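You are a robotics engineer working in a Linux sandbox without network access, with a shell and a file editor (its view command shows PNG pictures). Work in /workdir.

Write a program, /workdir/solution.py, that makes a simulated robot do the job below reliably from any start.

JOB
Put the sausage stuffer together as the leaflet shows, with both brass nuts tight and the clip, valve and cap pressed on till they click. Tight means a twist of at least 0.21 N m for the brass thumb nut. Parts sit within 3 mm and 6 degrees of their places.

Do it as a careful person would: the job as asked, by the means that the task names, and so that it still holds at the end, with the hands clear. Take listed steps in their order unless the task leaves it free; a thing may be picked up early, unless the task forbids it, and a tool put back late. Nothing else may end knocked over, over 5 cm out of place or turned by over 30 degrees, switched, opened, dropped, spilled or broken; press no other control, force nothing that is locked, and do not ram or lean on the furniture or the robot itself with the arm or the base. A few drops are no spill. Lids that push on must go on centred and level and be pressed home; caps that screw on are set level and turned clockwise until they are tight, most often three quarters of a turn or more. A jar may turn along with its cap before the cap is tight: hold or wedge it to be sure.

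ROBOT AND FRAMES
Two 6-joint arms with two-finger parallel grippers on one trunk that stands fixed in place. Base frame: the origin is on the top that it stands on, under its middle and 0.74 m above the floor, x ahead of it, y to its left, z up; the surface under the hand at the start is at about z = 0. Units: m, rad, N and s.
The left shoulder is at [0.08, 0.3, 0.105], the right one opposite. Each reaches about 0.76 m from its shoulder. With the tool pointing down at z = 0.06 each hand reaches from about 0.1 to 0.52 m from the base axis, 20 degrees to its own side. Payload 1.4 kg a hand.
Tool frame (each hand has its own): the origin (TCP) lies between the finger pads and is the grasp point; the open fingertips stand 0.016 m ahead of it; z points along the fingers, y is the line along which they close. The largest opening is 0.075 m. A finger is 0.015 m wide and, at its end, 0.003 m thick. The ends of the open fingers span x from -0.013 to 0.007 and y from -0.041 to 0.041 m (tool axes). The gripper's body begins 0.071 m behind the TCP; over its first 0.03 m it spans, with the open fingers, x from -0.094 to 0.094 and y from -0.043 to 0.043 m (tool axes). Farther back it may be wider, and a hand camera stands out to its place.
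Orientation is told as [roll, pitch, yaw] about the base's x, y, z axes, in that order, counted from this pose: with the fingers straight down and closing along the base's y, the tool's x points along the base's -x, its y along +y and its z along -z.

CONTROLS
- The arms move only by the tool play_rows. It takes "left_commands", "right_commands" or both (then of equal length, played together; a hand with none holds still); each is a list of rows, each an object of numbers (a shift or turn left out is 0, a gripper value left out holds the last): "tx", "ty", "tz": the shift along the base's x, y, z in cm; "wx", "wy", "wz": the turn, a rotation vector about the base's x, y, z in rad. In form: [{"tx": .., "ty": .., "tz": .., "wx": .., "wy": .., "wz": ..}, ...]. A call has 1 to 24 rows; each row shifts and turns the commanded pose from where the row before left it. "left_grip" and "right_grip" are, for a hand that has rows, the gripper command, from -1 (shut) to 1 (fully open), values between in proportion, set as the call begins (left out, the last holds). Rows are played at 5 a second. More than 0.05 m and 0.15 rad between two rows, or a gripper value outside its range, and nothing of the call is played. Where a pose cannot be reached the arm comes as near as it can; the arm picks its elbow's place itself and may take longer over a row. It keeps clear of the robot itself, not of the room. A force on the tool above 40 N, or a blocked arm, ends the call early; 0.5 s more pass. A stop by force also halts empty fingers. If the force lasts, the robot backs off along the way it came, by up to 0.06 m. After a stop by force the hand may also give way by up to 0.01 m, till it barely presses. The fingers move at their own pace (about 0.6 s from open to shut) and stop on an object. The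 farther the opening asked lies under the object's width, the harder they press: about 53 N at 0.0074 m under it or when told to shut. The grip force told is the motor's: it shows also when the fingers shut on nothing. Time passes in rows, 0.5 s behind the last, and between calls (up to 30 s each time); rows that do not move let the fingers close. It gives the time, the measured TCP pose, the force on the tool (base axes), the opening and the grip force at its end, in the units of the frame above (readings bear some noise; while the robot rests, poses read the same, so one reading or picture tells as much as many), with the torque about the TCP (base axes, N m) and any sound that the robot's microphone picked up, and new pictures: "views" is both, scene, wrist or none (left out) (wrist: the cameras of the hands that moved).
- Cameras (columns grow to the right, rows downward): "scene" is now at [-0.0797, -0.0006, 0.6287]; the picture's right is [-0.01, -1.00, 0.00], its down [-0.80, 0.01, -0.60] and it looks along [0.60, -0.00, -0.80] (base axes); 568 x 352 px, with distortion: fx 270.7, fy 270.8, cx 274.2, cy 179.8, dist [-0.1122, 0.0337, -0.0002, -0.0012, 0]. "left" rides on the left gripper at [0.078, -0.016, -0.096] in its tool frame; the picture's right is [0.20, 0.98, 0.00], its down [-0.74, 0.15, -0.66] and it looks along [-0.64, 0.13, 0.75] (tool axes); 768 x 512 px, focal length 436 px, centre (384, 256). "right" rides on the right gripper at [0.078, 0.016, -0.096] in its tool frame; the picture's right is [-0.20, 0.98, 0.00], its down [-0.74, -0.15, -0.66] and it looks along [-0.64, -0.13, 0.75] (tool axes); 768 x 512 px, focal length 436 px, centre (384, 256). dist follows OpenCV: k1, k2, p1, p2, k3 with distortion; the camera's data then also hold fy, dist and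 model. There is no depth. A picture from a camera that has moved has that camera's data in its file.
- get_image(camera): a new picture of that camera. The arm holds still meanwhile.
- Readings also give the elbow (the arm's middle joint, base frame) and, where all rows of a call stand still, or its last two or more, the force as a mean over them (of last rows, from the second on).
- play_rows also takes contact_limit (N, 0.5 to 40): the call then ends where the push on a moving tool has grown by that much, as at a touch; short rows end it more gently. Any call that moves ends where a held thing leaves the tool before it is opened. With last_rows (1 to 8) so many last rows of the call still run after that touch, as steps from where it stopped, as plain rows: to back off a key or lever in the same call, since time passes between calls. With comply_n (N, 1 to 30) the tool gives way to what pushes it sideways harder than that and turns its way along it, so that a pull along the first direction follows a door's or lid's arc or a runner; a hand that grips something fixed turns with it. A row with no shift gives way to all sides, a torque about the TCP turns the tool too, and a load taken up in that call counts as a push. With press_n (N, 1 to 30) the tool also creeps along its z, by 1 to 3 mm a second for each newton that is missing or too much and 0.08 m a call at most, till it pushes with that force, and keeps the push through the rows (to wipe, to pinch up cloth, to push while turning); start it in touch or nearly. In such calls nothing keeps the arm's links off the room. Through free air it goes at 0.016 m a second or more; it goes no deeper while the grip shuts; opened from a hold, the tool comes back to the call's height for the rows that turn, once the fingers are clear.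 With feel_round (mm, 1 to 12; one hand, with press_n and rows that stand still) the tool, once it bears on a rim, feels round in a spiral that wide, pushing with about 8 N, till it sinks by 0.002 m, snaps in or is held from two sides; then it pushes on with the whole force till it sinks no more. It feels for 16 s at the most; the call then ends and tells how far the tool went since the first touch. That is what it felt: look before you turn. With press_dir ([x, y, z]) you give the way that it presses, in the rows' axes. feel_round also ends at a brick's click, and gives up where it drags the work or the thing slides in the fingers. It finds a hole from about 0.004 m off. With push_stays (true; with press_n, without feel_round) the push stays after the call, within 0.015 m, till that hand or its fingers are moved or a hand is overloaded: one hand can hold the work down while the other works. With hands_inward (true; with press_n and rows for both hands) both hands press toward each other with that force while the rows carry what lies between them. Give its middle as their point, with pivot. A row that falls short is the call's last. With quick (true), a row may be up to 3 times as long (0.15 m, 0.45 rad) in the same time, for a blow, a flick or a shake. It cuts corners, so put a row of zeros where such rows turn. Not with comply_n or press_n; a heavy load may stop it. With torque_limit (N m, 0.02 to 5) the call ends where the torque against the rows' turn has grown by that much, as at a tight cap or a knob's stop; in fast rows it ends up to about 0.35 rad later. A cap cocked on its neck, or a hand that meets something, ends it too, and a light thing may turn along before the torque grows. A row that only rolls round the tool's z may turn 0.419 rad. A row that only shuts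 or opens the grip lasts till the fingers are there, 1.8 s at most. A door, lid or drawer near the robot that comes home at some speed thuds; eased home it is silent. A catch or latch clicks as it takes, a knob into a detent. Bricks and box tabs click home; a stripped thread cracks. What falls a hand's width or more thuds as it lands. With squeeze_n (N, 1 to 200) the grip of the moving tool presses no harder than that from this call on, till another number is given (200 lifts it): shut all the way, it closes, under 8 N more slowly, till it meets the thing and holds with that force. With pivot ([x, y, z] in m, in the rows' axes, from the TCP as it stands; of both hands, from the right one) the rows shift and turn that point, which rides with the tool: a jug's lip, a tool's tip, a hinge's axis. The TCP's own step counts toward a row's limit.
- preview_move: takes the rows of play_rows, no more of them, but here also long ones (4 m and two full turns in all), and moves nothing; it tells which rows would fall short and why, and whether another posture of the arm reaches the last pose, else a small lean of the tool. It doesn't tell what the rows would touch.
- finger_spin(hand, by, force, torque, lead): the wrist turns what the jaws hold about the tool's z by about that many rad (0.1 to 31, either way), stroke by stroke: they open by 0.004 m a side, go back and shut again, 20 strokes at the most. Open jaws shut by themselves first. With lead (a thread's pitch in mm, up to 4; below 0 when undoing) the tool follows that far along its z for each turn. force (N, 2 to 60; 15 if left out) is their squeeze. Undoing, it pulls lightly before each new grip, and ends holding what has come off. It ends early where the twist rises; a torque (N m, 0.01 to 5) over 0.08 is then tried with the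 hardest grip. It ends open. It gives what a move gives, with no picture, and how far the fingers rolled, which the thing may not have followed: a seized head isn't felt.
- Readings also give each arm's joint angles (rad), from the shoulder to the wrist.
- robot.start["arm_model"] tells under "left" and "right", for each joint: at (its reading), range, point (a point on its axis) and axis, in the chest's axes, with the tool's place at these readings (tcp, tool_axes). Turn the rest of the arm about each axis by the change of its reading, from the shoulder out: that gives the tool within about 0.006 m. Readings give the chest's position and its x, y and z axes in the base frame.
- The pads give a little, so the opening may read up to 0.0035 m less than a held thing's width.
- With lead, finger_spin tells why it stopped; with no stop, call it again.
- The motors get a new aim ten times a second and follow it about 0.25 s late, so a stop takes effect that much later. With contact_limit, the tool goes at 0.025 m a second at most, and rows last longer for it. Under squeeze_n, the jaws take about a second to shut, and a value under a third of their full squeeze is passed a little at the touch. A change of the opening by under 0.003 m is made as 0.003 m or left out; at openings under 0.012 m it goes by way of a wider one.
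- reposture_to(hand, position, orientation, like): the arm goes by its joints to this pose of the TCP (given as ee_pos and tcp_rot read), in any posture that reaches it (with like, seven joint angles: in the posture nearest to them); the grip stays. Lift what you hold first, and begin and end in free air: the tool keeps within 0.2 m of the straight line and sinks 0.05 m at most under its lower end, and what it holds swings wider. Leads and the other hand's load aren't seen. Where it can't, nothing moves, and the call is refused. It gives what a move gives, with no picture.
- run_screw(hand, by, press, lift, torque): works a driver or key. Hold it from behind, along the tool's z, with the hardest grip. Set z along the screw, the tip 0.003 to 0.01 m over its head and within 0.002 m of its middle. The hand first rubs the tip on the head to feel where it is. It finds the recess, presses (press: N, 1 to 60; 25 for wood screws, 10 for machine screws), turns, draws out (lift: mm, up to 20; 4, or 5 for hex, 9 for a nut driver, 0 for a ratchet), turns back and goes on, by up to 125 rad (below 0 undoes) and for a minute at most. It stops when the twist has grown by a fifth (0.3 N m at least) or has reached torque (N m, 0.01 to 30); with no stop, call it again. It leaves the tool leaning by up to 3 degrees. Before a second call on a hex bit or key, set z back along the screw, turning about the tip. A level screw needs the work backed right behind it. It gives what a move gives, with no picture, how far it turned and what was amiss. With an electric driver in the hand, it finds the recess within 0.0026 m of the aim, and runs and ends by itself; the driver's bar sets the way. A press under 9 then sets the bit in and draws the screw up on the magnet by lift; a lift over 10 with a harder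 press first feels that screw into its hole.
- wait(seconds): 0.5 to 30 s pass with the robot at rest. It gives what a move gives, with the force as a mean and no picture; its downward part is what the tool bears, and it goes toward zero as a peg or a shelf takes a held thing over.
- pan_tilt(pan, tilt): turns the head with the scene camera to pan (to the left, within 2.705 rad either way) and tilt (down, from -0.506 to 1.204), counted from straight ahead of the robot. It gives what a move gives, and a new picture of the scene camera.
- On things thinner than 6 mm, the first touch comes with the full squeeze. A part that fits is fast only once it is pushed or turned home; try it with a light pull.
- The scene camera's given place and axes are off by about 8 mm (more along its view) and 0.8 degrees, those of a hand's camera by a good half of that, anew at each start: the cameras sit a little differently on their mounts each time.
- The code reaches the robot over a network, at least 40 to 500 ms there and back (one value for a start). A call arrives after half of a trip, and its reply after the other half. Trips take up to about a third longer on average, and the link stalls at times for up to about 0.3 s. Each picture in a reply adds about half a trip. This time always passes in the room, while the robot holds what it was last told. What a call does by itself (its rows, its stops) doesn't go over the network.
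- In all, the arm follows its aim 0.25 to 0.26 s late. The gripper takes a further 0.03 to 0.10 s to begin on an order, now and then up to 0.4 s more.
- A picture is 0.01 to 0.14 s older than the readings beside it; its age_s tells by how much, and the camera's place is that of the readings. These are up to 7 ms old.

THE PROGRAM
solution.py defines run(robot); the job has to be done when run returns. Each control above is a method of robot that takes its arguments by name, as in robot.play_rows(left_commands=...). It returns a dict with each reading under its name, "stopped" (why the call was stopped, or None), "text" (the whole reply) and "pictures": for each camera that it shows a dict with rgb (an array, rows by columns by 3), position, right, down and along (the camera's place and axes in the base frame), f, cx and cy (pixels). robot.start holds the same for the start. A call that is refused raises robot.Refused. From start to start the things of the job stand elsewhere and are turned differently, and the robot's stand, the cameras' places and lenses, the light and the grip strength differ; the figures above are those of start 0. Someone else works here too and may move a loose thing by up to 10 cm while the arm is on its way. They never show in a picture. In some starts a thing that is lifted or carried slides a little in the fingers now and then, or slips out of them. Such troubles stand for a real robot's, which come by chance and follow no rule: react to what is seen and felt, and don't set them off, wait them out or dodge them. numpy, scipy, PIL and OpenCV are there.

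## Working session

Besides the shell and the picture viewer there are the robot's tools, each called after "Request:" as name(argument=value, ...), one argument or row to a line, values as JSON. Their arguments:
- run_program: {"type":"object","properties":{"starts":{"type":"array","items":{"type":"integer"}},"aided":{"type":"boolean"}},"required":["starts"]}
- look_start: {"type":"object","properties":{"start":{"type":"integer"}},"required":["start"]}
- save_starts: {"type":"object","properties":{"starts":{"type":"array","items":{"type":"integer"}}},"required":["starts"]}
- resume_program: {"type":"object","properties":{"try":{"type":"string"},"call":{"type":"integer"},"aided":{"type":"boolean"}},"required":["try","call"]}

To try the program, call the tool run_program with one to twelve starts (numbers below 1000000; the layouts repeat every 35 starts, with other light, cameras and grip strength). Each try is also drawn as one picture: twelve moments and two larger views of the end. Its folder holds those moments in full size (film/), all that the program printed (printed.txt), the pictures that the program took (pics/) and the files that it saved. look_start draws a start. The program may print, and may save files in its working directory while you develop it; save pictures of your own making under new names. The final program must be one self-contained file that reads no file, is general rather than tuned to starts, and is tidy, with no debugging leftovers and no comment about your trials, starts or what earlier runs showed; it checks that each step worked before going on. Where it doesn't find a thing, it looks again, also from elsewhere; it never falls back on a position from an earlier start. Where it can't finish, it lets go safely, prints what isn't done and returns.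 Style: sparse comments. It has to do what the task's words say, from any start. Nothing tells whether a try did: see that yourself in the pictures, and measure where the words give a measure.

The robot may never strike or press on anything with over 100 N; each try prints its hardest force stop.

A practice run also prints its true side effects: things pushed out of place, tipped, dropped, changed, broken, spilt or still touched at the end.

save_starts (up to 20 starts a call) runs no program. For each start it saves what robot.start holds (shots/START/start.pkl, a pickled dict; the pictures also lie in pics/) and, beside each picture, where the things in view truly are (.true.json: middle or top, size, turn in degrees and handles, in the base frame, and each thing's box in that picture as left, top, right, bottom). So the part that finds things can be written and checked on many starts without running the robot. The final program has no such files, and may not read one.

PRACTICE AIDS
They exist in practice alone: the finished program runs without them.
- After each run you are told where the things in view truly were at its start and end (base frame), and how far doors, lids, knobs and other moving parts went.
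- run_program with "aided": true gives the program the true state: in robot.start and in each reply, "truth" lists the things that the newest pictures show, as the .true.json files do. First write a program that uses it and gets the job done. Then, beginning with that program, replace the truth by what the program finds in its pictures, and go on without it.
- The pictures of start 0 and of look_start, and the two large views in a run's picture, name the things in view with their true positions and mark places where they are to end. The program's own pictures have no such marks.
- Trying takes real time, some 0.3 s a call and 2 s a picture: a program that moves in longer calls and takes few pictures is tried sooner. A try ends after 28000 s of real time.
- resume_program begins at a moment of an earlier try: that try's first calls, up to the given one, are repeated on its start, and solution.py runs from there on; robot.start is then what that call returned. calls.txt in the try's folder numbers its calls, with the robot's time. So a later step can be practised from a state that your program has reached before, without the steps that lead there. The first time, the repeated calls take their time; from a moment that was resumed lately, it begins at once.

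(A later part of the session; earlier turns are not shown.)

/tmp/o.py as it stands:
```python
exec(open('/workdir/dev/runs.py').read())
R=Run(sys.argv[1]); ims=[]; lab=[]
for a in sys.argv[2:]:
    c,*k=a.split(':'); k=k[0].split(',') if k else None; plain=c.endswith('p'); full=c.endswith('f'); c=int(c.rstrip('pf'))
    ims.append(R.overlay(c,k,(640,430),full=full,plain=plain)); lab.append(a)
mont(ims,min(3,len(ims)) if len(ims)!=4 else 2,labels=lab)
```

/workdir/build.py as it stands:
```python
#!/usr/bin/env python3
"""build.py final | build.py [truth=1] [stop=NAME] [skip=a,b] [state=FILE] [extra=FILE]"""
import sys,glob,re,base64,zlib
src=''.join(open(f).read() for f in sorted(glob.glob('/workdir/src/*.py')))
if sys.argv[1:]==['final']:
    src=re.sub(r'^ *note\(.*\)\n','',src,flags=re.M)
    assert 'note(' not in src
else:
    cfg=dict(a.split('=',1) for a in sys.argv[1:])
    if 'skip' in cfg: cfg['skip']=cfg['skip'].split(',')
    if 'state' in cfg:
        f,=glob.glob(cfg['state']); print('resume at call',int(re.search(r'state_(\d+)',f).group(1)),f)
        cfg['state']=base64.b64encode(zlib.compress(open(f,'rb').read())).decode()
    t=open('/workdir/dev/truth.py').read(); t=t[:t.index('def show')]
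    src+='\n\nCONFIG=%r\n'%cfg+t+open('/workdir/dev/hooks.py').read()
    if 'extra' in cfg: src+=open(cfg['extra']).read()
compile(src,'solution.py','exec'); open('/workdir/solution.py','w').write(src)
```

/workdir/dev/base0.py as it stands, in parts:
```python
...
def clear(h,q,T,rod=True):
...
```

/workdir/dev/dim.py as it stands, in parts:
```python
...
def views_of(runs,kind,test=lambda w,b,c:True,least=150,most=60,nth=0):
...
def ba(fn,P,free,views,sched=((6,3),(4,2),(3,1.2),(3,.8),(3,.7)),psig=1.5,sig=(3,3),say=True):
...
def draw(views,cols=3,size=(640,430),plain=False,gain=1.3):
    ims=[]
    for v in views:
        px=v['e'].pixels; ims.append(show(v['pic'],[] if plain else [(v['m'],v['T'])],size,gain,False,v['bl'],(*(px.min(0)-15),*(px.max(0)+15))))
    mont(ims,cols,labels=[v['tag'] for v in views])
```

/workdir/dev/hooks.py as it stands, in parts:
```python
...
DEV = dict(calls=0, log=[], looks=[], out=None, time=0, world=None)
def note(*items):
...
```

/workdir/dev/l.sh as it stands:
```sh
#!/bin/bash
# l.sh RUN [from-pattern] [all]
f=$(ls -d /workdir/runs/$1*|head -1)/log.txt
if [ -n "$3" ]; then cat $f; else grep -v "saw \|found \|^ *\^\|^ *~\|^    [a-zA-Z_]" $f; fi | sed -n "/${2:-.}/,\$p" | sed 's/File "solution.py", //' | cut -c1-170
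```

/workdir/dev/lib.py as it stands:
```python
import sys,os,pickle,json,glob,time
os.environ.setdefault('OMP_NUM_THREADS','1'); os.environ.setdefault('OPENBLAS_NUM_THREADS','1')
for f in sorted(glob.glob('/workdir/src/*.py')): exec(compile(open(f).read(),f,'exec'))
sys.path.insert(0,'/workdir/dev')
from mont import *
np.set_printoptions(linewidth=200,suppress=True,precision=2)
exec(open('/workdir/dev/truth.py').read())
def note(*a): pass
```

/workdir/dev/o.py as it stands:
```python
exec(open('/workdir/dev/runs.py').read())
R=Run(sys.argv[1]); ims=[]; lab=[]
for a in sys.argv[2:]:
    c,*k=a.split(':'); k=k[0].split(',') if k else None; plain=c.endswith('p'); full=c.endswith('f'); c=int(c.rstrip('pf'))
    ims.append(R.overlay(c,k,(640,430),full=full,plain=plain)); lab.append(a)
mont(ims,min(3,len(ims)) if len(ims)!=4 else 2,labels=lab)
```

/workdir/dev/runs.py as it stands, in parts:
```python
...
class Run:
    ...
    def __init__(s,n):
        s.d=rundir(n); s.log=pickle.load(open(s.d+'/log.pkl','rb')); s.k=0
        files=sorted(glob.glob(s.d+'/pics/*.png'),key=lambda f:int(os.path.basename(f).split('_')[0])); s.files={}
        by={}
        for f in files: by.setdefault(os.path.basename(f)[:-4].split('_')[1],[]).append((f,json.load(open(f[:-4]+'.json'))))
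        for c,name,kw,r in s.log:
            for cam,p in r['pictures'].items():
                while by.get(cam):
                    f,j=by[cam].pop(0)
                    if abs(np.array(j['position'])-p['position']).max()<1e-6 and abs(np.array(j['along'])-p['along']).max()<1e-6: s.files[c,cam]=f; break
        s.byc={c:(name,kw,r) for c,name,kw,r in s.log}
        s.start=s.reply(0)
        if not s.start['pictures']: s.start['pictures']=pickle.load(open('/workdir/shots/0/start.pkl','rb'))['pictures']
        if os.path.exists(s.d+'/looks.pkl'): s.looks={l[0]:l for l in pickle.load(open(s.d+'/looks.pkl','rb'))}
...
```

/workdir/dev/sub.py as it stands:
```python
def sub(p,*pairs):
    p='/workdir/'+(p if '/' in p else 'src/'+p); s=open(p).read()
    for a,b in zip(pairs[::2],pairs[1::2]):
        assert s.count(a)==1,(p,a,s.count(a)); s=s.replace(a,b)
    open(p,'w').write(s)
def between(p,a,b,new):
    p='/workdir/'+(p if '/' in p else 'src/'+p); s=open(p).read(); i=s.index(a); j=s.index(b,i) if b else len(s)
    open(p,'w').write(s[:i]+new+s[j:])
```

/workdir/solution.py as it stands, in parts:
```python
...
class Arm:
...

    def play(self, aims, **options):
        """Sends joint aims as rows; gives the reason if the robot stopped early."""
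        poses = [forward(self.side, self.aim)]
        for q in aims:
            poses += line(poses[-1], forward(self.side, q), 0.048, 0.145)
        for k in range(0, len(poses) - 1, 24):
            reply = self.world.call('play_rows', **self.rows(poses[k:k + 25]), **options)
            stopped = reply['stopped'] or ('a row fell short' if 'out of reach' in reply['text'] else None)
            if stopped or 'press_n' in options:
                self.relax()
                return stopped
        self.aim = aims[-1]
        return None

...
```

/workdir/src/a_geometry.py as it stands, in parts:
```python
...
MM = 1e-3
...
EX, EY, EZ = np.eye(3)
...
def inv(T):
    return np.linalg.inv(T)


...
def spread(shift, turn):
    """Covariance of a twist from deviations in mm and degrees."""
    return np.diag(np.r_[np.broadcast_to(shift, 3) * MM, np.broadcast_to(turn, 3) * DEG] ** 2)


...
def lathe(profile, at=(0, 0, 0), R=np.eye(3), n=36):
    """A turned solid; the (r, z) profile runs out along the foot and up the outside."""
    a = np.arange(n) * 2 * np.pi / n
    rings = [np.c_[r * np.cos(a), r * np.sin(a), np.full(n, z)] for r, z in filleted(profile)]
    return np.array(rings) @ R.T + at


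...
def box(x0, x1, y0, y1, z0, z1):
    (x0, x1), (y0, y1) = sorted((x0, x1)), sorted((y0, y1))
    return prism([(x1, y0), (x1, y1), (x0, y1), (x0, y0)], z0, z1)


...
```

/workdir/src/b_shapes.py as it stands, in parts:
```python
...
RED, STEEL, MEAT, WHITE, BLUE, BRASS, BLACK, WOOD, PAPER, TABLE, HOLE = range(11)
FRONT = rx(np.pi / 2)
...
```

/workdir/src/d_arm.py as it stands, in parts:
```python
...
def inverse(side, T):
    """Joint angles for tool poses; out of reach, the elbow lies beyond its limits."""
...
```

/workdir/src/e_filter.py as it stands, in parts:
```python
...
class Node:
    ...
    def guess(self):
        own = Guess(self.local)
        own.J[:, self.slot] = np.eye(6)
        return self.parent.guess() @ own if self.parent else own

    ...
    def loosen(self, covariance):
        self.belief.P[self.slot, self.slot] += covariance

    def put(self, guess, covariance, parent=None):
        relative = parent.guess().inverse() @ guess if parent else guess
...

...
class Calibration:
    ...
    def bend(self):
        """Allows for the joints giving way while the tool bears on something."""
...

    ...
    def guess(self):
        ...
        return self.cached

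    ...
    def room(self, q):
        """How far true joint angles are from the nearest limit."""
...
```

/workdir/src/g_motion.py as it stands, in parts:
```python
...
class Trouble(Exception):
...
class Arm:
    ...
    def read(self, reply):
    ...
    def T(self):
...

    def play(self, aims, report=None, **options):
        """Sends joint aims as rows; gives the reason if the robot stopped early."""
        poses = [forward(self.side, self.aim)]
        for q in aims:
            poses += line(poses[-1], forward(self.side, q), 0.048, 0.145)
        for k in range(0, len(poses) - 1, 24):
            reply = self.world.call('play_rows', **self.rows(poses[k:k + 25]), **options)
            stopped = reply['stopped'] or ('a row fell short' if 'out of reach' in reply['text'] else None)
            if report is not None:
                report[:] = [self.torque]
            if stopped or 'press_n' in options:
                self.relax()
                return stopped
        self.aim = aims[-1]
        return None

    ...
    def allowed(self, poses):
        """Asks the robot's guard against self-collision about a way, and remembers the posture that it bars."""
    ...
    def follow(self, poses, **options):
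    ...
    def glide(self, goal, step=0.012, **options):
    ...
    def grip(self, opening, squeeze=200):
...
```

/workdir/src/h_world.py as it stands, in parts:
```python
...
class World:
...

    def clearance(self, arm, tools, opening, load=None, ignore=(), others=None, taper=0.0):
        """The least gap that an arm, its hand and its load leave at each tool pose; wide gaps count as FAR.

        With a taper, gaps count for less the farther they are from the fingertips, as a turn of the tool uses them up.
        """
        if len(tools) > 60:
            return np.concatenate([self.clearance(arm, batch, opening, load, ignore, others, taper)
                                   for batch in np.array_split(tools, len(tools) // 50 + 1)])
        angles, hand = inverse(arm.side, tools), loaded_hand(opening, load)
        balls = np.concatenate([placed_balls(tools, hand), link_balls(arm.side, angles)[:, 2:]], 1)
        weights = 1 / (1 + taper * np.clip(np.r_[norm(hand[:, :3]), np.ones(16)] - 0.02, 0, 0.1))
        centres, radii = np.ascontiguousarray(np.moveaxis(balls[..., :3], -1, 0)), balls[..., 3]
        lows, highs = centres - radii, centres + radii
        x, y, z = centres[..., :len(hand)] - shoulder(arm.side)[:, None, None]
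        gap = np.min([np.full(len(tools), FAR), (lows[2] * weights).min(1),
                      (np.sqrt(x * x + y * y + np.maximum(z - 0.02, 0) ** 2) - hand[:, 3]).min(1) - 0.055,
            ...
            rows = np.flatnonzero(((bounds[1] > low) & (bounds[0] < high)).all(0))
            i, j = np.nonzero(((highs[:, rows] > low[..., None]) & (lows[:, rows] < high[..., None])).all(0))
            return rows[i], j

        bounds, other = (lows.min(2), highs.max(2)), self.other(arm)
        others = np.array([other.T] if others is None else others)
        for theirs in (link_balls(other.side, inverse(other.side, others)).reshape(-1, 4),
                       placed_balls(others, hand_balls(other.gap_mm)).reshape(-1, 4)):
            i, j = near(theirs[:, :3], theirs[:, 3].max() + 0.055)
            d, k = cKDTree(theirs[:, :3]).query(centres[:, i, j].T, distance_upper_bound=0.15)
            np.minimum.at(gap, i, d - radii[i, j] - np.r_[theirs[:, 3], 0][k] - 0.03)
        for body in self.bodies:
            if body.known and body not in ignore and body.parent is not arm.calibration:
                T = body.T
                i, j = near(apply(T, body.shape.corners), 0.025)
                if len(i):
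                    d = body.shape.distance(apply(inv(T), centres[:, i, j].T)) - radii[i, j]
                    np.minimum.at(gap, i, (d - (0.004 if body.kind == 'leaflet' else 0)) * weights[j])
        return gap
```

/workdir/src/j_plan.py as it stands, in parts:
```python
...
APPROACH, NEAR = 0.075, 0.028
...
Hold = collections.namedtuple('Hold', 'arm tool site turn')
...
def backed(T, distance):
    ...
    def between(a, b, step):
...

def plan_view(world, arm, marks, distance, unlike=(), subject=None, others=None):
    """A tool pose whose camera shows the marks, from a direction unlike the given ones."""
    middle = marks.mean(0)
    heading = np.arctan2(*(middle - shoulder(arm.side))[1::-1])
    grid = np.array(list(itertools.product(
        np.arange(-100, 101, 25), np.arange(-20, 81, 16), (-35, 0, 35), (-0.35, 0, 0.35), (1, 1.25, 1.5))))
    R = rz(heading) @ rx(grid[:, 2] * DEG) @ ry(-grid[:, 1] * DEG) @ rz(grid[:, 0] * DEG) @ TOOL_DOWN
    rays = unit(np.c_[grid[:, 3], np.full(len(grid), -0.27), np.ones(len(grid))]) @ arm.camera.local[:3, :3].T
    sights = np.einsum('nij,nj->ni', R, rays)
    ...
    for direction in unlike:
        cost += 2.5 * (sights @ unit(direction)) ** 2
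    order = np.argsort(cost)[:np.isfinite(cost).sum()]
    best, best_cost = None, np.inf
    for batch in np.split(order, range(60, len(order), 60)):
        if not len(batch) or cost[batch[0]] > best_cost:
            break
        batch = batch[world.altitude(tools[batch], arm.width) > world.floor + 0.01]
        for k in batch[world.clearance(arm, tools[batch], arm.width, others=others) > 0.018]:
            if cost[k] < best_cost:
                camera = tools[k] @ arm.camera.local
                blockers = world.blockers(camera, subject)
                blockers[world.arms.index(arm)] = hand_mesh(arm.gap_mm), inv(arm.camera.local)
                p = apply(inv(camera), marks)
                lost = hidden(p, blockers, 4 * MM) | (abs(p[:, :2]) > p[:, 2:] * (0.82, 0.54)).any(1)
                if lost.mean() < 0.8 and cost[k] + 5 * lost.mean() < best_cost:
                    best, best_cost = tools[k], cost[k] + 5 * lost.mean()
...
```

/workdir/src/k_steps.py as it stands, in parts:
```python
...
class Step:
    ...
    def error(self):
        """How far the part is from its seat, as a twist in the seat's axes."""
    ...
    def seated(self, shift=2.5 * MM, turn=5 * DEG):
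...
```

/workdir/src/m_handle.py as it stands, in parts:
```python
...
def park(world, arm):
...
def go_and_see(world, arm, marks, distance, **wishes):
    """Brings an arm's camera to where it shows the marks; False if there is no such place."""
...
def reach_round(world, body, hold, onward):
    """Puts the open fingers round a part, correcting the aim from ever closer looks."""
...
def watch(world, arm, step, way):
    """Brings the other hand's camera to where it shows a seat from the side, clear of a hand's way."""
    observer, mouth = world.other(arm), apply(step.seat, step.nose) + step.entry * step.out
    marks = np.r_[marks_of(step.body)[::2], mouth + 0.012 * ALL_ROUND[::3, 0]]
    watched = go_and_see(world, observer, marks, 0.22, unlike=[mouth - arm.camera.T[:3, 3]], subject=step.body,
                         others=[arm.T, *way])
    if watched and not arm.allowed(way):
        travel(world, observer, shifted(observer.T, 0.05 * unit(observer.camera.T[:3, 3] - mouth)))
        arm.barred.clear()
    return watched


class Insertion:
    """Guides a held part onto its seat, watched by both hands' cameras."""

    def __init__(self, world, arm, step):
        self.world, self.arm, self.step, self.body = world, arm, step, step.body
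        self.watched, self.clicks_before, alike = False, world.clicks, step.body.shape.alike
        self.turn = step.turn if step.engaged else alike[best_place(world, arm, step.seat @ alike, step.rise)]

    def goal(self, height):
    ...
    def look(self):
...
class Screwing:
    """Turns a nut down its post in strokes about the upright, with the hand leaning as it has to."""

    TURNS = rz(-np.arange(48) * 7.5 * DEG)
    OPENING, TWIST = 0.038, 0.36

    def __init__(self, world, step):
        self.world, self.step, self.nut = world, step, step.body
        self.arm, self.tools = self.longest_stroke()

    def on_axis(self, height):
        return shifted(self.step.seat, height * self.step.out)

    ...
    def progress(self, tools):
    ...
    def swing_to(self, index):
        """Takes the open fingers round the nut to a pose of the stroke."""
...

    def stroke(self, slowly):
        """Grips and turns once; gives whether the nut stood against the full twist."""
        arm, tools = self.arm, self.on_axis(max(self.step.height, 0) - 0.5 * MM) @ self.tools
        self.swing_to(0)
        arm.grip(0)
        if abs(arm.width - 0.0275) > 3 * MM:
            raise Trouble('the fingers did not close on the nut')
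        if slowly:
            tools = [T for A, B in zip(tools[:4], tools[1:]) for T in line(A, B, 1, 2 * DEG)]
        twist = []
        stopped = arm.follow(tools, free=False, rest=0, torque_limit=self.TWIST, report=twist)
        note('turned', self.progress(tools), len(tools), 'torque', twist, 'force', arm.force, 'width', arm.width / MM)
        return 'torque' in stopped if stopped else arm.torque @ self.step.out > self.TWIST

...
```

```bash
cd /workdir; cat > /tmp/e.py <<'EOF'
exec(open('/workdir/dev/sub.py').read())
sub('g_motion.py','def play(self, aims, report=None, **options)','def play(self, aims, **options)','''            if report is not None:
                report[:] = [self.torque]
''','')
sub('h_world.py','ignore=(), others=None, taper=0.0):','ignore=(), others=None, taper=0.0, berth=0.03):',
'ignore, others, taper)\n','ignore, others, taper, berth)\n','theirs[:, 3].max() + 0.055)','theirs[:, 3].max() + berth + 0.025)',
'distance_upper_bound=0.15)','distance_upper_bound=0.12 + berth)','[k] - 0.03)','[k] - berth)')
sub('j_plan.py','subject=None, others=None):','subject=None, others=None, berth=0.04):','arm.width, others=others) > 0.018','arm.width, others=others, berth=berth) > 0.018')
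between('m_handle.py','    watched = go_and_see(world, observer','class Insertion','''    for berth in (0.045, 0.08):
        if not go_and_see(world, observer, marks, 0.22, unlike=[mouth - arm.camera.T[:3, 3]], subject=step.body,
                          others=[arm.T, *way], berth=berth):
            break
        if arm.allowed(way):
            return True
        arm.barred.clear()
    park(world, observer)
    return False


''')
sub('m_handle.py',"OPENING, TWIST = 0.038, 0.36","OPENING, SQUEEZE, DRAG, TIGHT = 0.038, 18, 0.17, 0.33")
between('m_handle.py','    def stroke(self',None,'''    def take(self, squeeze):
        """Grips the nut at the start of a stroke and gives the stroke's poses."""
        self.swing_to(0)
        self.arm.grip(0, squeeze)
        if abs(self.arm.width - 0.0275) > 3 * MM:
            raise Trouble('the fingers did not close on the nut')
        return self.on_axis(max(self.step.height, 0) - 0.5 * MM) @ self.tools

    def twist(self, tools):
        """Turns through some poses and gives the twist that is left standing; None if the turn was cut short."""
        stopped = self.arm.follow(tools, free=False, rest=3)
        note('turned', self.progress(self.on_axis(0) @ self.tools), 'torque', self.arm.torque, 'force', self.arm.force, 'width', self.arm.width / MM)
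        return None if stopped else self.arm.torque @ self.step.out

    def measure(self):
        self.nut.loosen(spread((0.1, 0.1, 1), 0.1))
        self.arm.calibration.bend()
        self.world.look(self.arm, self.nut, self.step.parent)
        note('look', self.step.error(), [t['centre'] + [t['yaw']] for t in DEV['reply'].get('truth', []) if 'nut' in t['name']])

    def run_down(self):
        """Turns with a light grip, which slips when the nut has landed."""
        for count in range(int(12 * len(self.TURNS) / len(self.tools))):
            twist = self.twist(self.take(self.SQUEEZE))
            dragging = twist is None or twist > self.DRAG
            if dragging or count % 2:
                self.measure()
            if self.step.height < (3 if dragging else 1) * MM:
                return
        raise Trouble('the nut does not run down its thread')

    def tighten(self):
        """Turns with the full grip, bit by bit, and lets go while the twist stands."""
        for _ in range(int(3 * len(self.TURNS) / len(self.tools))):
            tools, firm = self.take(200), 0
            for k in range(1, len(tools), 3):
                twist = self.twist(tools[k:k + 3])
                if twist is None:
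                    break
                firm = firm + 1 if twist > self.TIGHT else 0
                if firm == 2:
                    self.arm.grip(self.OPENING)
                    return
        raise Trouble('the nut does not get tight')

    def run(self):
        world, arm, step = self.world, self.arm, self.step
        door = arm.calibration.room(inverse(arm.side, backed(step.seat @ self.tools, APPROACH))).argmax()
        self.nut.put(step.parent.guess() @ (inv(step.parent.T) @ self.on_axis(step.height)), spread(0.5, 0.5), step.parent)
        reach_round(world, self.nut, Hold(arm, self.tools[door], self.nut.shape.sites[0], np.eye(4)), 0 * EZ)
        try:
            self.run_down()
            self.tighten()
        finally:
            self.swing_to(door)
            arm.glide(backed(arm.T, 0.04), 0.006)
        self.measure()
        return step.seated()
''')
EOF
python3 /tmp/e.py; ./build.py truth=1 setbacks=2 "skip=first nut,second nut" "state=runs/019_start12/state_0467_first_nut.pkl"
```

```text
resume at call 467 runs/019_start12/state_0467_first_nut.pkl
```

Request:
resume_program(
  try="019_start12",
  call=467,
  aided=true,
)

```text
start 12: the program ran to its end; ended at 1131 s after 238 calls; force stops 0; side effects: none; picture: runs/025_start12/film.png
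truly, at the start (base frame, m): stuffer frame middle [0.345, 0.057, 0.086], turned -89.0 degrees; drip pan middle [0.388, 0.44, 0.007], turned -89.0 degrees; filled barrel middle [0.425, 0.221, 0.048], turned -92.0 degrees; stuffing horn middle [0.271, 0.289, 0.012], turned -89.0 degrees; piston middle [0.481, 0.39, 0.018], turned -8.0 degrees; gear yoke middle [0.286, -0.17, 0.023], turned -19.0 degrees; toothed rod middle [0.444, -0.099, 0.075], turned -83.0 degrees; crank middle [0.207, -0.305, 0.01], turned 164.0 degrees; horn clip middle [0.315, 0.374, 0.009], turned 25.0 degrees; air valve middle [0.377, -0.269, 0.007], turned -173.0 degrees; brass thumb nut middle [0.322, -0.311, 0.009], turned 77.0 degrees; brass thumb nut middle [0.451, -0.192, 0.019], turned -19.0 degrees; rod cap middle [0.491, -0.253, 0.021], turned 58.0 degrees; parts board middle [0.457, -0.203, 0.017], turned -83.0 degrees; drying arm middle [0.398, -0.497, 0.019], turned -90.0 degrees; drying arm middle [0.438, -0.497, 0.019], turned -90.0 degrees
truly, at the end (base frame, m): stuffer frame middle [0.345, 0.057, 0.086], turned -89.0 degrees; drip pan middle [0.274, 0.056, 0.022], turned 90.0 degrees; filled barrel middle [0.381, 0.058, 0.063], turned -87.0 degrees; stuffing horn middle [0.299, 0.054, 0.037], turned -87.0 degrees; piston middle [0.387, 0.057, 0.111], turned -82.0 degrees; gear yoke middle [0.353, 0.052, 0.174], turned -98.0 degrees; toothed rod middle [0.377, 0.049, 0.168], turned -83.0 degrees; crank middle [0.293, 0.011, 0.156], turned -97.0 degrees; horn clip middle [0.339, 0.056, 0.056], turned 92.0 degrees; air valve middle [0.389, 0.032, 0.115], turned 179.0 degrees; brass thumb nut middle [0.322, -0.311, 0.009], turned 77.0 degrees; brass thumb nut middle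 [0.451, -0.192, 0.019], turned -19.0 degrees; rod cap middle [0.366, 0.04, 0.232], turned 126.0 degrees; parts board middle [0.457, -0.203, 0.017], turned -83.0 degrees; leaflet middle [0.63, 0.075, 0.133], turned -90.0 degrees
calls 705 robot 1130s real 528s cpu 35s MB 268
```

```bash
cd /workdir; dev/l.sh 025_start12 | grep -v "MISSED [^rc]"
```

```text
#469 800s ===== rod
#469 800s move rod left False
#477 821s pick rod [0.1 0.2 -0.1 | 0.0 -0.0 -0.0] opening 32.00
#479 823s pick rod [0.2 0.1 -0.2 | 0.0 -0.0 -0.0] opening 32.00
#482 828s at grasp [-0.11  0.73 -0.96]
#483 829s width 11.00 12
#498 851s look rod [0.4 12.0 93.4 | 3.5 -0.4 0.0]
#501 853s look rod [1.5 3.6 89.8 | 0.6 -0.2 0.0]
#502 856s    reply: stopped in row 3 (left hand): the force on the tool changed by as much as was asked
#505 857s look rod [1.0 4.7 90.0 | 0.8 -0.3 0.0]
#505 857s probe True in by -4.00
#509 860s look rod [-1.8 1.8 93.8 | 0.1 0.5 0.0]
#512 863s look rod [-0.9 3.6 90.0 | 0.5 0.1 0.0]
#515 867s look rod [-1.6 1.7 81.5 | 0.2 0.2 0.0]
#515 867s probe False in by 4.51
#519 875s look rod [-0.0 0.9 -1.5 | -0.0 0.3 0.0]
#519 875s slid False
#523 881s look rod [0.3 0.9 -3.9 | 0.1 -0.0 0.0]
#523 881s ===== cap
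#523 881s move cap right False
#531 898s pick cap [1.6 -0.3 -1.0 | 0.0 -0.0 -0.0] opening 36.00
#533 901s pick cap [1.5 -0.3 -0.6 | 0.0 0.0 -0.0] opening 36.00
#536 906s at grasp [ 1.04  0.27 -0.18]
#537 908s width 20.30 22
#551 927s       MISSED cap sup 0.40 col 0.63 len 88 sur 0.0 
#551 927s look cap [0.3 1.5 20.6 | 0.1 0.8 -0.0]
#554 930s look cap [-1.9 -1.0 12.4 | -1.9 3.5 0.0]
#555 932s    reply: stopped in row 4 (right hand): the force on the tool changed by as much as was asked
#558 933s look cap [-2.7 -2.6 15.2 | 0.5 1.0 0.0]
#558 933s probe True in by -2.19
#562 937s look cap [-0.7 -1.7 23.5 | 1.0 -0.7 0.0]
#565 940s look cap [1.7 -0.5 14.1 | 0.2 -0.9 0.0]
#568 943s look cap [0.4 -0.3 5.8 | 0.4 -0.8 0.0]
#568 943s probe False in by 7.15
#571 946s       MISSED rod sup 0.16 col 0.53 len 111 sur 0.8 
#571 946s look cap [-1.2 -0.3 4.3 | 1.9 0.7 -0.0]
#571 946s slid False
#572 948s pressed 6.00 [-5.7 -6.5  1.8] [-1.2 0.2 2.9 | 1.8 0.6 -0.0]
#573 950s pressed 11.00 [-3.9 -3.9  8.6] [-1.7 0.1 1.4 | 1.6 0.5 0.0]
#574 951s    reply: heard: snap
#574 951s pressed 16.00 [-2.3 -3.4 16.4] [-1.6 0.1 -0.4 | 1.5 0.4 0.0]
#577 952s look cap [-0.6 0.8 4.0 | 0.5 0.5 -0.0]
#581 957s look cap [0.3 -0.3 1.0 | -0.3 -0.2 -0.0]
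#581 957s ===== crank
#581 957s move crank right True
#587 969s pick crank [-0.3 0.2 -0.1 | 0.0 0.0 0.1] opening 14.20
#589 972s pick crank [-0.3 0.4 -0.1 | 0.1 0.1 0.1] opening 14.20
#591 976s at grasp [-0.36 -0.19  0.16]
#592 977s width 4.30 4.20
#599 987s put down [-2.17 -0.02  0.64]
#602 991s move crank right False
#606 997s pick crank [0.2 0.5 -0.2 | 0.1 -0.0 0.0] opening 24.20
#608 1000s pick crank [0.2 0.1 -0.3 | 0.0 0.0 -0.2] opening 24.20
#611 1005s at grasp [-0.14  0.47  0.01]
#612 1006s width 4.10 4.20
#626 1030s       MISSED clip sup 0.40 col 0.62 len 234 sur 1.7 
#626 1030s look crank [-1.0 -28.0 0.6 | 0.8 0.0 -0.4]
#629 1032s       MISSED clip sup 0.35 col 0.63 len 237 sur 1.3 
#629 1032s look crank [0.5 -26.2 0.5 | 0.3 -0.1 -0.1]
#632 1036s       MISSED clip sup 0.38 col 0.64 len 237 sur 1.5 
#632 1036s look crank [0.3 -16.4 0.3 | 0.2 0.1 -0.1]
#632 1036s probe False in by 6.65
#634 1040s       MISSED crank sup 0.38 col 0.67 len 1161 sur 3.3 
#635 1040s       MISSED clip sup 0.41 col 0.64 len 237 sur 1.9 
#635 1040s look crank [-0.1 -0.0 -8.3 | -0.6 -6.3 0.6]
#635 1040s slid False
#636 1043s pressed 6.00 [0.8 4.  3. ] [1.3 2.1 -8.3 | -0.5 -6.3 0.6]
#637 1044s pressed 11.00 [-10.3  -1.6  -6.2] [1.8 3.8 -7.5 | -0.5 -6.2 0.7]
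#640 1045s       MISSED clip sup 0.42 col 0.61 len 237 sur 1.5 
#640 1045s look crank [0.6 0.3 -8.3 | -1.2 -6.0 0.9]
#644 1050s       MISSED clip sup 0.40 col 0.61 len 237 sur 1.5 
#644 1050s look crank [0.3 1.2 -10.1 | 0.7 -4.6 -0.2]
#644 1050s move crank right False
#650 1059s pick crank [0.7 -0.4 -0.2 | -0.3 -0.3 0.4] opening 24.20
#652 1062s pick crank [1.6 -0.8 -0.5 | -0.0 -0.1 1.1] opening 24.20
#654 1066s at grasp [ 0.29 -0.21  0.21]
#655 1067s width 4.30 4.20
#657 1070s       MISSED rod sup 0.12 col 0.02 len 123 sur 0.2 
#661 1075s       MISSED clip sup 0.39 col 0.62 len 206 sur 2.0 
#661 1075s       MISSED rod sup 0.22 col 0.32 len 201 sur 0.8 
#661 1075s       MISSED cap sup 0.17 col 0.31 len 200 sur 0.5 
#667 1084s       MISSED clip sup 0.41 col 0.67 len 231 sur 6.5 
#667 1084s       MISSED rod sup 0.16 col 0.40 len 203 sur 0.1 
#667 1084s       MISSED cap sup 0.16 col 0.12 len 173 sur 0.1 
#668 1084s look crank [-1.0 -28.8 1.4 | 0.4 0.2 -0.6]
#670 1087s       MISSED clip sup 0.31 col 0.68 len 235 sur 0.7 
#670 1087s       MISSED rod sup 0.18 col 0.43 len 204 sur 0.5 
#670 1087s       MISSED cap sup 0.12 col 0.06 len 163 sur 0.6 
#671 1087s look crank [-0.7 -29.4 0.5 | -0.3 0.3 -0.2]
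#673 1091s       MISSED rod sup 0.17 col 0.45 len 204 sur 0.5 
#673 1091s       MISSED cap sup 0.19 col 0.02 len 148 sur 0.6 
#674 1091s look crank [-0.2 -28.4 0.2 | -2.1 0.4 -0.1]
#674 1091s probe False in by -5.36
#676 1094s       MISSED rod sup 0.16 col 0.43 len 205 sur 0.9 
#676 1094s       MISSED cap sup 0.16 col 0.03 len 155 sur 0.3 
#677 1094s look crank [-0.6 -29.0 0.2 | -0.2 0.1 -0.1]
#679 1097s       MISSED rod sup 0.20 col 0.42 len 204 sur 0.9 
#679 1097s       MISSED cap sup 0.20 col 0.05 len 152 sur 0.0 
#680 1097s look crank [-0.2 -28.3 0.1 | -0.6 -0.2 -0.3]
#682 1102s       MISSED rod sup 0.20 col 0.43 len 199 sur 1.5 
#682 1102s       MISSED cap sup 0.21 col 0.02 len 129 sur 0.1 
#683 1102s       MISSED crank sup 0.35 col 0.68 len 521 sur 3.1 
#683 1102s look crank [1.1 -26.4 9.4 | 0.2 6.9 -1.0]
#683 1102s probe False in by -3.38
#686 1106s       MISSED rod sup 0.17 col 0.34 len 160 sur 0.3 
#687 1106s       MISSED cap sup 0.25 col 0.36 len 120 sur 0.1 
#687 1106s look crank [-4.7 -19.0 0.0 | -3.4 -3.4 6.3]
#689 1110s       MISSED crank sup 0.36 col 0.62 len 1093 sur 21.8 
#689 1110s       MISSED clip sup 0.34 col 0.58 len 362 sur 2.6 
#690 1110s       MISSED cap sup 0.13 col 0.37 len 124 sur 0.5 
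#690 1110s look crank [0.8 -9.3 -1.0 | -1.8 -0.1 1.9]
#692 1115s       MISSED clip sup 0.32 col 0.56 len 350 sur 1.7 
#693 1115s       MISSED cap sup 0.12 col 0.36 len 126 sur 0.5 
#693 1115s look crank [0.2 -10.2 -0.7 | -1.3 0.4 2.1]
#693 1115s probe False in by 12.83
#695 1118s       MISSED clip sup 0.34 col 0.56 len 344 sur 0.4 
#696 1118s       MISSED cap sup 0.12 col 0.40 len 124 sur 0.2 
#696 1118s look crank [-0.4 -10.1 -0.7 | -0.6 -0.9 3.0]
#696 1118s slid False
#697 1121s pressed 6.00 [-6.7 -6.  -4.6] [0.6 -4.3 0.0 | 0.5 -1.2 2.3]
#698 1123s pressed 11.00 [-2.8 -0.7 -3.5] [2.0 5.4 0.5 | 2.4 -1.3 1.2]
#700 1124s       MISSED clip sup 0.27 col 0.58 len 268 sur 0.9 
#700 1124s       MISSED rod sup 0.30 col 0.26 len 123 sur 0.7 
#701 1124s       MISSED cap sup 0.18 col 0.43 len 122 sur 0.2 
#701 1124s look crank [0.1 0.8 0.2 | 3.0 -1.8 1.1]
#705 1130s       MISSED cap sup 0.15 col 0.39 len 122 sur 0.1 
#705 1130s look crank [0.7 0.6 -2.3 | 2.0 2.5 -0.5]
```

```bash
cd /workdir; python3 - <<'EOF'
exec(open('/workdir/dev/sub.py').read())
sub('dev/runs.py',"""        s.byc={c""","""        s.byc={c""")
EOF
python3 dev/o.py 025_start12 631:crank 632:crank 634:crank 635:crank 643:crank 644:crank; python3 - <<'EOF'
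exec(open('/workdir/dev/runs.py').read())
R=Run('025_start12')
for c in sorted(R.byc):
    r=R.byc[c][2]
    if R.byc[c][0]=='get_image' and c>515 and c<662 and 'truth' in r:
        t={x['name']:x for x in r['truth']}
        print(c,[(n[-5:],t[n]['centre'],t[n]['yaw'],t[n].get('tilt')) for n in ('gear yoke','toothed rod','rod cap','crank') if n in t and (c<582 or n in('crank','gear yoke'))]) if c in (519,523,571,577,581,629,632,634,635,640,644,650,657,661) else 0
EOF
```

```text
519 [(' yoke', [0.367, 0.058, 0.168], -89.0, 0), ('d rod', [0.391, 0.058, 0.168], -89.0, 0), ('crank', [0.207, -0.305, 0.01], 164.0, 0)]
523 [(' yoke', [0.367, 0.058, 0.168], -89.0, 0), ('d rod', [0.391, 0.058, 0.165], -89.0, 0), ('crank', [0.207, -0.305, 0.01], 164.0, 0)]
571 [(' yoke', [0.367, 0.058, 0.168], -89.0, 0), ('d rod', [0.391, 0.059, 0.164], -89.0, 1), ('d cap', [0.392, 0.059, 0.231], 121.0, 1), ('crank', [0.207, -0.305, 0.01], 164.0, 0)]
577 [(' yoke', [0.368, 0.058, 0.168], -89.0, 1), ('d rod', [0.391, 0.059, 0.165], -89.0, 2), ('d cap', [0.393, 0.06, 0.23], 121.0, 2), ('crank', [0.207, -0.305, 0.01], 164.0, 0)]
581 [(' yoke', [0.367, 0.058, 0.168], -89.0, 0), ('d rod', [0.39, 0.059, 0.165], -88.0, 1), ('d cap', [0.391, 0.06, 0.23], 122.0, 1), ('crank', [0.207, -0.305, 0.01], 164.0, 0)]
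629 [(' yoke', [0.367, 0.058, 0.168], -89.0, 0), ('crank', [0.288, 0.006, 0.173], -89.0, 1)]
632 [(' yoke', [0.367, 0.058, 0.168], -89.0, 0), ('crank', [0.298, 0.006, 0.173], -89.0, 1)]
634 [(' yoke', [0.367, 0.058, 0.168], -89.0, 0), ('crank', [0.315, 0.007, 0.173], -89.0, 0)]
635 [(' yoke', [0.367, 0.058, 0.168], -89.0, 0), ('crank', [0.315, 0.007, 0.173], -89.0, 0)]
640 [(' yoke', [0.368, 0.058, 0.168], -89.0, 0), ('crank', [0.315, 0.006, 0.173], -88.0, 0)]
644 [(' yoke', [0.365, 0.058, 0.166], -89.0, 5), ('crank', [0.313, 0.006, 0.165], -88.0, 7)]
650 [(' yoke', [0.365, 0.058, 0.166], -89.0, 5), ('crank', [0.313, 0.006, 0.165], -88.0, 7)]
657 [(' yoke', [0.363, 0.052, 0.203], -89.0, 2), ('crank', [0.31, 0.0, 0.205], -90.0, 3)]
661 [(' yoke', [0.35, 0.055, 0.183], -94.0, 11), ('crank', [0.283, 0.008, 0.173], -91.0, 11)]
```

View /tmp/m.png

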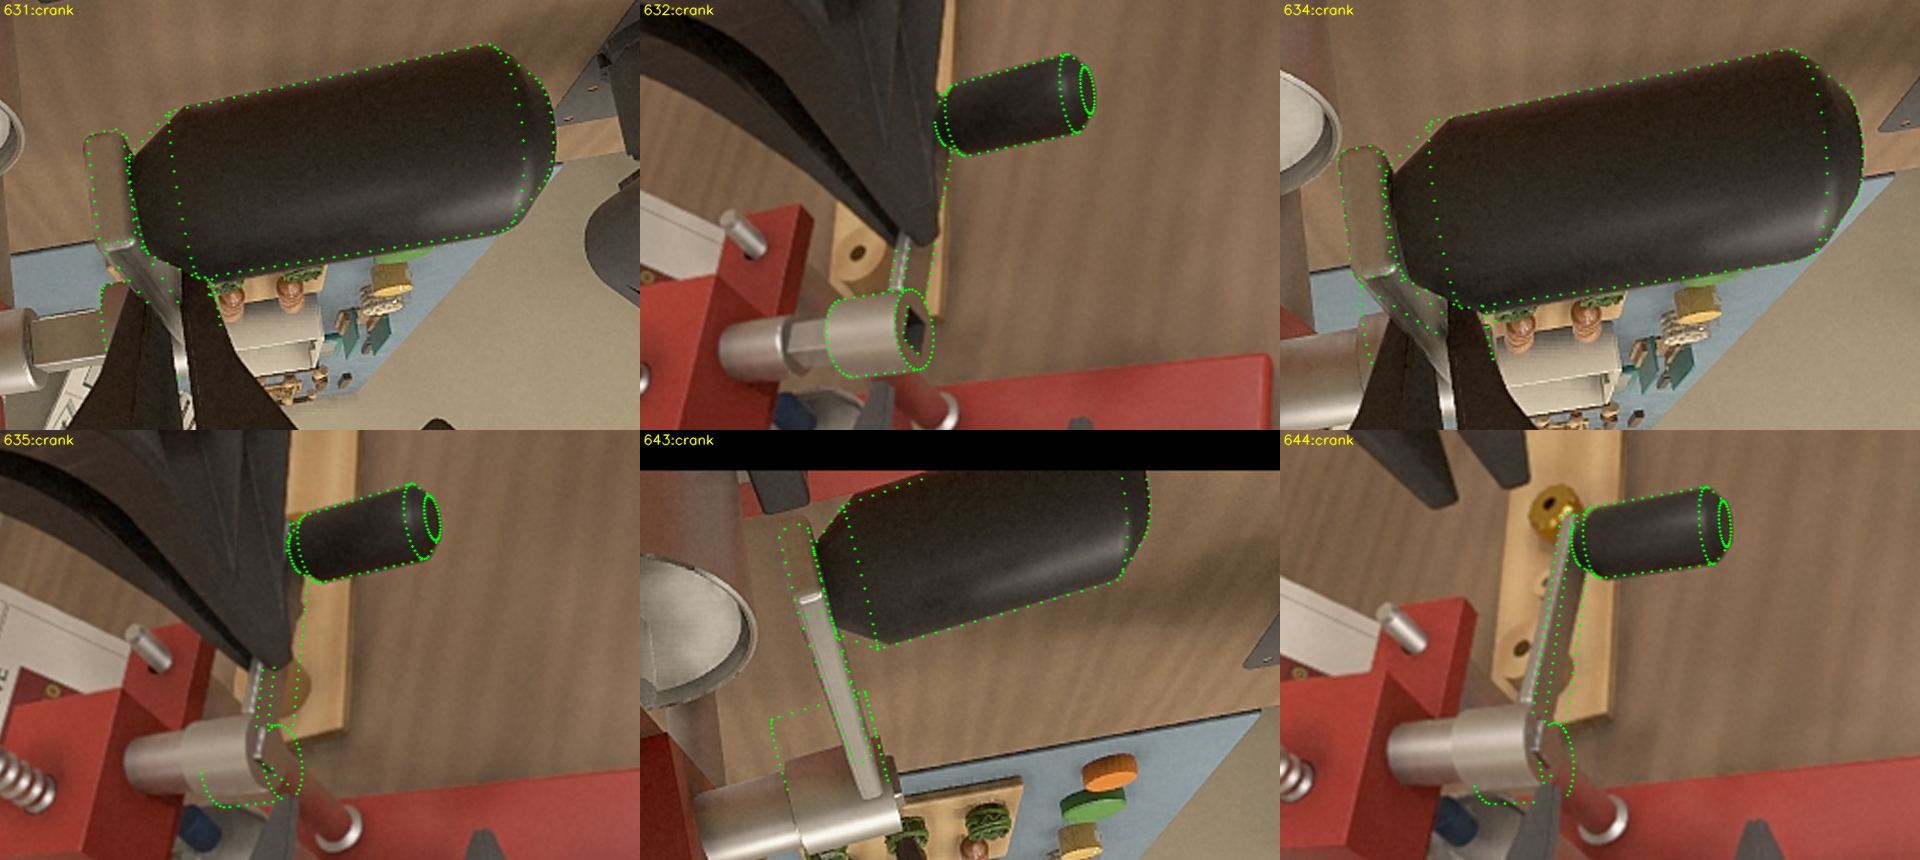

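```bash
cd /workdir; cat dev/dim.py; python3 dev/o.py 025_start12 479p:rod 523:rod 533:cap 554p:cap 581:cap 608:crank
```

```text
exec(open('/workdir/dev/runs.py').read())
def views_of(runs,kind,test=lambda w,b,c:True,least=150,most=60,nth=0):
    out=[]
    for n in runs:
        R=Run(n)
        for c in R.looks:
            st=R.looks[c][4]; i=KINDS.index(kind)+nth
            if not st['bodies'][i][2]: continue
            w,arm,pic=R.world(c); b=w.bodies[i]
            if not test(w,b,c): continue
            T=inv(arm.camera.T)@b.T; bl=w.blockers(arm.camera.T,b)
            e=Edges(pic,b.shape.mesh,T,bl)
            if e.length.sum()>least:
                pic.__dict__.pop('cues',None); pic.__dict__.pop('materials',None); del pic.tones
                out.append(dict(pic=pic,T=T,T0=T,bl=bl,tag='%s:%d'%(n,c),n=e.length.sum(),w=w,cam=arm.camera.T))
    out.sort(key=lambda v:-v['n']); return out[:most]
def ba(fn,P,free,views,sched=((6,3),(4,2),(3,1.2),(3,.8),(3,.7)),psig=1.5,sig=(3,3),say=True):
    P=dict(P); Pi=dict(P); n=len(free); L=inv(spread(*sig))
    for reach,sc in sched:
        m=Mesh(fn(P)); D=[(Mesh(fn({**P,k:P[k]+.02})).ends-m.ends)/.02 for k in free]
        for v in views:
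            e=v['e']=Edges(v['pic'],m,v['T'],v['bl']); v['m']=m
            if len(e.points)<5: v['e']=None; continue
            e.search(v['pic'],reach); a,b=m.ends[e.index,0],m.ends[e.index,1]
            t=(((e.points-a)*(b-a)).sum(1)/((b-a)**2).sum(1))[:,None]
            v['D']=np.array([d[e.index,0]*(1-t)+d[e.index,1]*t for d in D]).reshape(n,len(t),3)
        for it in range(4):
            H=np.eye(n)/psig**2; g=np.array([Pi[k]-P[k] for k in free])/psig**2; S=[]
            for v in views:
                e=v['e']
                if e is None: continue
                r,w=e.residuals(v['pic'],v['T'],sc); v['q']=w@e.length/e.length.sum(); w=w*e.length/4
                J=np.einsum('ni,nij->nj',e.normal,v['pic'].pixel_motion(v['T'],e.points))
                Jp=np.einsum('knj,nj->nk',v['D'],J[:,:3])
                A=inv(J.T@(J*w[:,None])+L); b=J.T@(w*r)+L@twist_between(v['T'],v['T0']); C=J.T@(Jp*w[:,None])
                H+=Jp.T@(Jp*w[:,None])-C.T@A@C; g+=Jp.T@(w*r)-C.T@A@b; S.append((v,A,b,C))
            dp=np.linalg.solve(H,g) if n else np.zeros(0)
            for k,d in zip(free,dp): P[k]+=d
            for v,A,b,C in S:
                v['T']=v['T']@nudge(A@(b-C@dp)); v['e'].points=v['e'].points+np.einsum('knj,k->nj',v['D'],dp)
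    if say:
        sd=np.sqrt(np.diag(inv(H))) if n else []
        print(' '.join(f'{k}={P[k]:.2f}'+(f'(±{s:.1f})' if s>.15 else '') for k,s in zip(free,sd)))
        print('q',' '.join('%d'%(100*v.get('q',0)) for v in views))
    return P
def draw(views,cols=3,size=(640,430),plain=False,gain=1.3):
    ims=[]
    for v in views:
        px=v['e'].pixels; ims.append(show(v['pic'],[] if plain else [(v['m'],v['T'])],size,gain,False,v['bl'],(*(px.min(0)-15),*(px.max(0)+15))))
    mont(ims,cols,labels=[v['tag'] for v in views])
```

View /tmp/m.png

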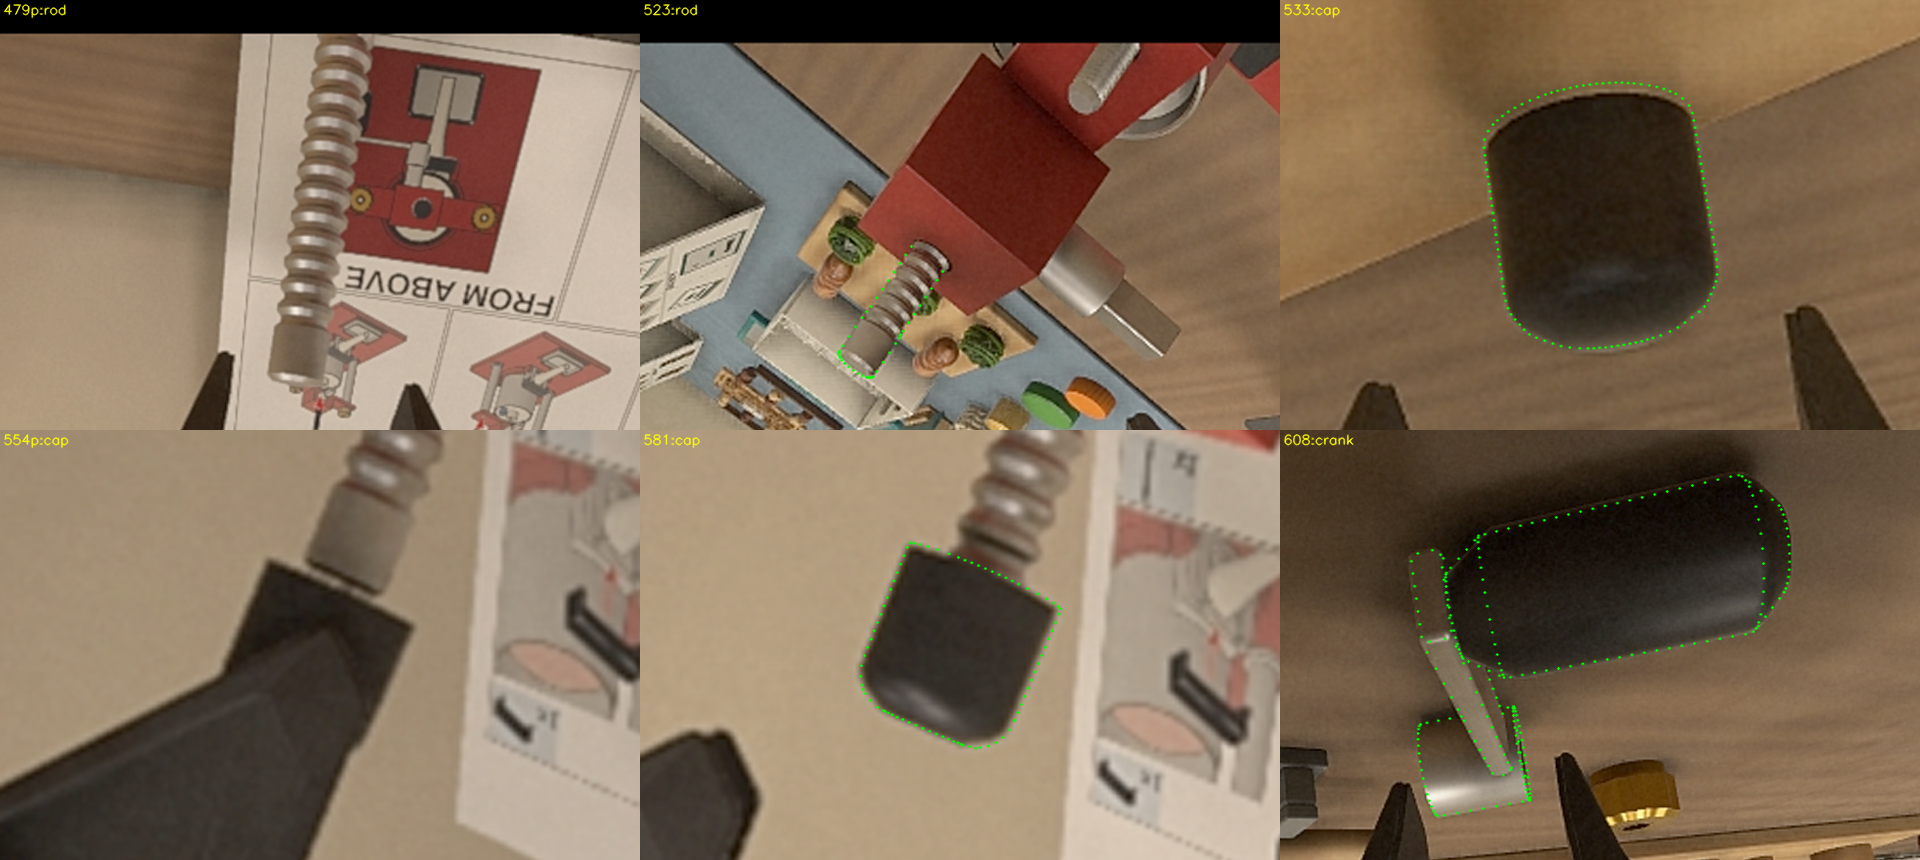

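```bash
cd /workdir; cat > /tmp/a.py <<'EOF'
exec(open('/workdir/dev/dim.py').read())
def crank(P):
    socket = [[(P['sq'] * x, y, P['sq'] * z) for x, z in ((1, -1), (1, 1), (-1, 1), (-1, -1))] for y in (0, -P['hl'])]
    grip = [(0, P['a1']), (P['r0'], P['a1']), (P['r1'], P['y1']), (P['r2'], P['y2']), (P['r3'], P['y3']), (0, P['y3'])]
    return [(STEEL, lathe([(0, 0), (P['hr'], 0), (P['hr'], P['hl']), (0, P['hl'])], R=FRONT)), (HOLE, np.array(socket)),
      (STEEL, box(8, P['ax'], -P['a1'], -P['a0'], -P['az'], P['az'])), (BLACK, lathe(grip, at=(P['gx'], 0, 0), R=FRONT))]
V=views_of(['025_start12'],'crank',lambda w,b,c:c<633,250,30)
P=dict(sq=5.3,hl=21.8,hr=10.9,a1=19.6,a0=15.5,ax=77,az=6.5,gx=70,r0=5,r1=9.8,y1=26,r2=10.2,y2=60,r3=6,y3=64.4)
P=ba(crank,P,[k for k in P if k!='gx'],V)
def cap(P): return [(BLACK,lathe([(6,0),(P['r'],0),(P['r'],P['h'],P['f']),(0,P['h'])]))]
V2=views_of(['025_start12'],'cap',lambda w,b,c:c<600,150,30)
ba(cap,dict(r=11,h=21,f=5),['r','h','f'],V2,sig=(1,3))
def rod(P):
    pr=[(0,0),(4.4,0),(4.4,P['z0']-17*P['p']-P['p'])]
    for k in range(17,-1,-1):
        z=P['z0']-k*P['p']; pr+=[(P['ri'],z-P['p']+P['g']),(P['ro'],z-P['p']/2-P['w']),(P['ro'],z-P['p']/2+P['w']),(P['ri'],z-P['g'])]
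    return [(STEEL,lathe(pr+[(P['ri'],P['z0']+P['g']),(P['hr'],P['z1']),(P['hr'],128.3),(P['hr']-.7,129),(0,129)],n=20))]
V3=views_of(['025_start12'],'rod',lambda w,b,c:c<556,200,30)
best=None
for z0 in (113,114,115,116,117):
    for v in V3: v['T']=v['T0']
    P=dict(z0=z0,p=5,ri=4.6,ro=6,w=.5,g=.5,hr=6,z1=z0+1.5)
    P=ba(rod,P,list(P),V3,sig=(1,2)); q=np.mean([v['q'] for v in V3])
    if best is None or q>best[0]: best=q,P,[dict(v) for v in V3]
draw(V[:2]+V2[:1]+best[2][:3])
EOF
python3 /tmp/a.py
```

```text
sq=5.22(±0.2) hl=22.09 hr=10.96 a1=19.77 a0=15.70 ax=77.73 az=6.42 r0=5.37 r1=10.31 y1=27.18 r2=10.29 y2=60.60(±0.2) r3=5.84 y3=65.03(±0.2)
q 54 60 54 53 54 50 53 57 58 53 51 42 64 61 64
r=10.98 h=21.15 f=6.88(±0.2)
q 69 77 74 88 84 87 77 86 84 85 90 84 85
z0=112.31 p=4.91 ri=4.96 ro=6.01 w=0.51 g=0.50 hr=6.01 z1=114.05
q 47 25 27 25 32 33 52 32 36 31 31 32 30 32 30 37 28 28 40 36
z0=112.69 p=4.83 ri=4.93 ro=5.97 w=0.60 g=0.59 hr=6.02 z1=114.47
q 39 31 31 32 60 60 60 60 60 36 44 37 39 52 47 29 31 28 26 64
z0=114.07 p=4.87 ri=5.23 ro=5.84 w=0.62 g=0.70 hr=5.93 z1=116.28(±0.5)
q 27 29 32 42 47 46 41 44 45 62 65 62 63 66 62 32 38 38 35 57
z0=116.36 p=4.92 ri=4.83 ro=5.90 w=1.03 g=0.50 hr=5.97 z1=117.10
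q 28 24 25 24 28 25 26 24 30 35 35 36 35 34 36 35 48 48 43 52
z0=116.44 p=4.90 ri=5.48 ro=6.05 w=-0.49 g=0.40 hr=5.95 z1=116.99
q 40 28 28 27 49 47 47 48 49 32 32 38 33 36 39 45 40 41 51 39
```

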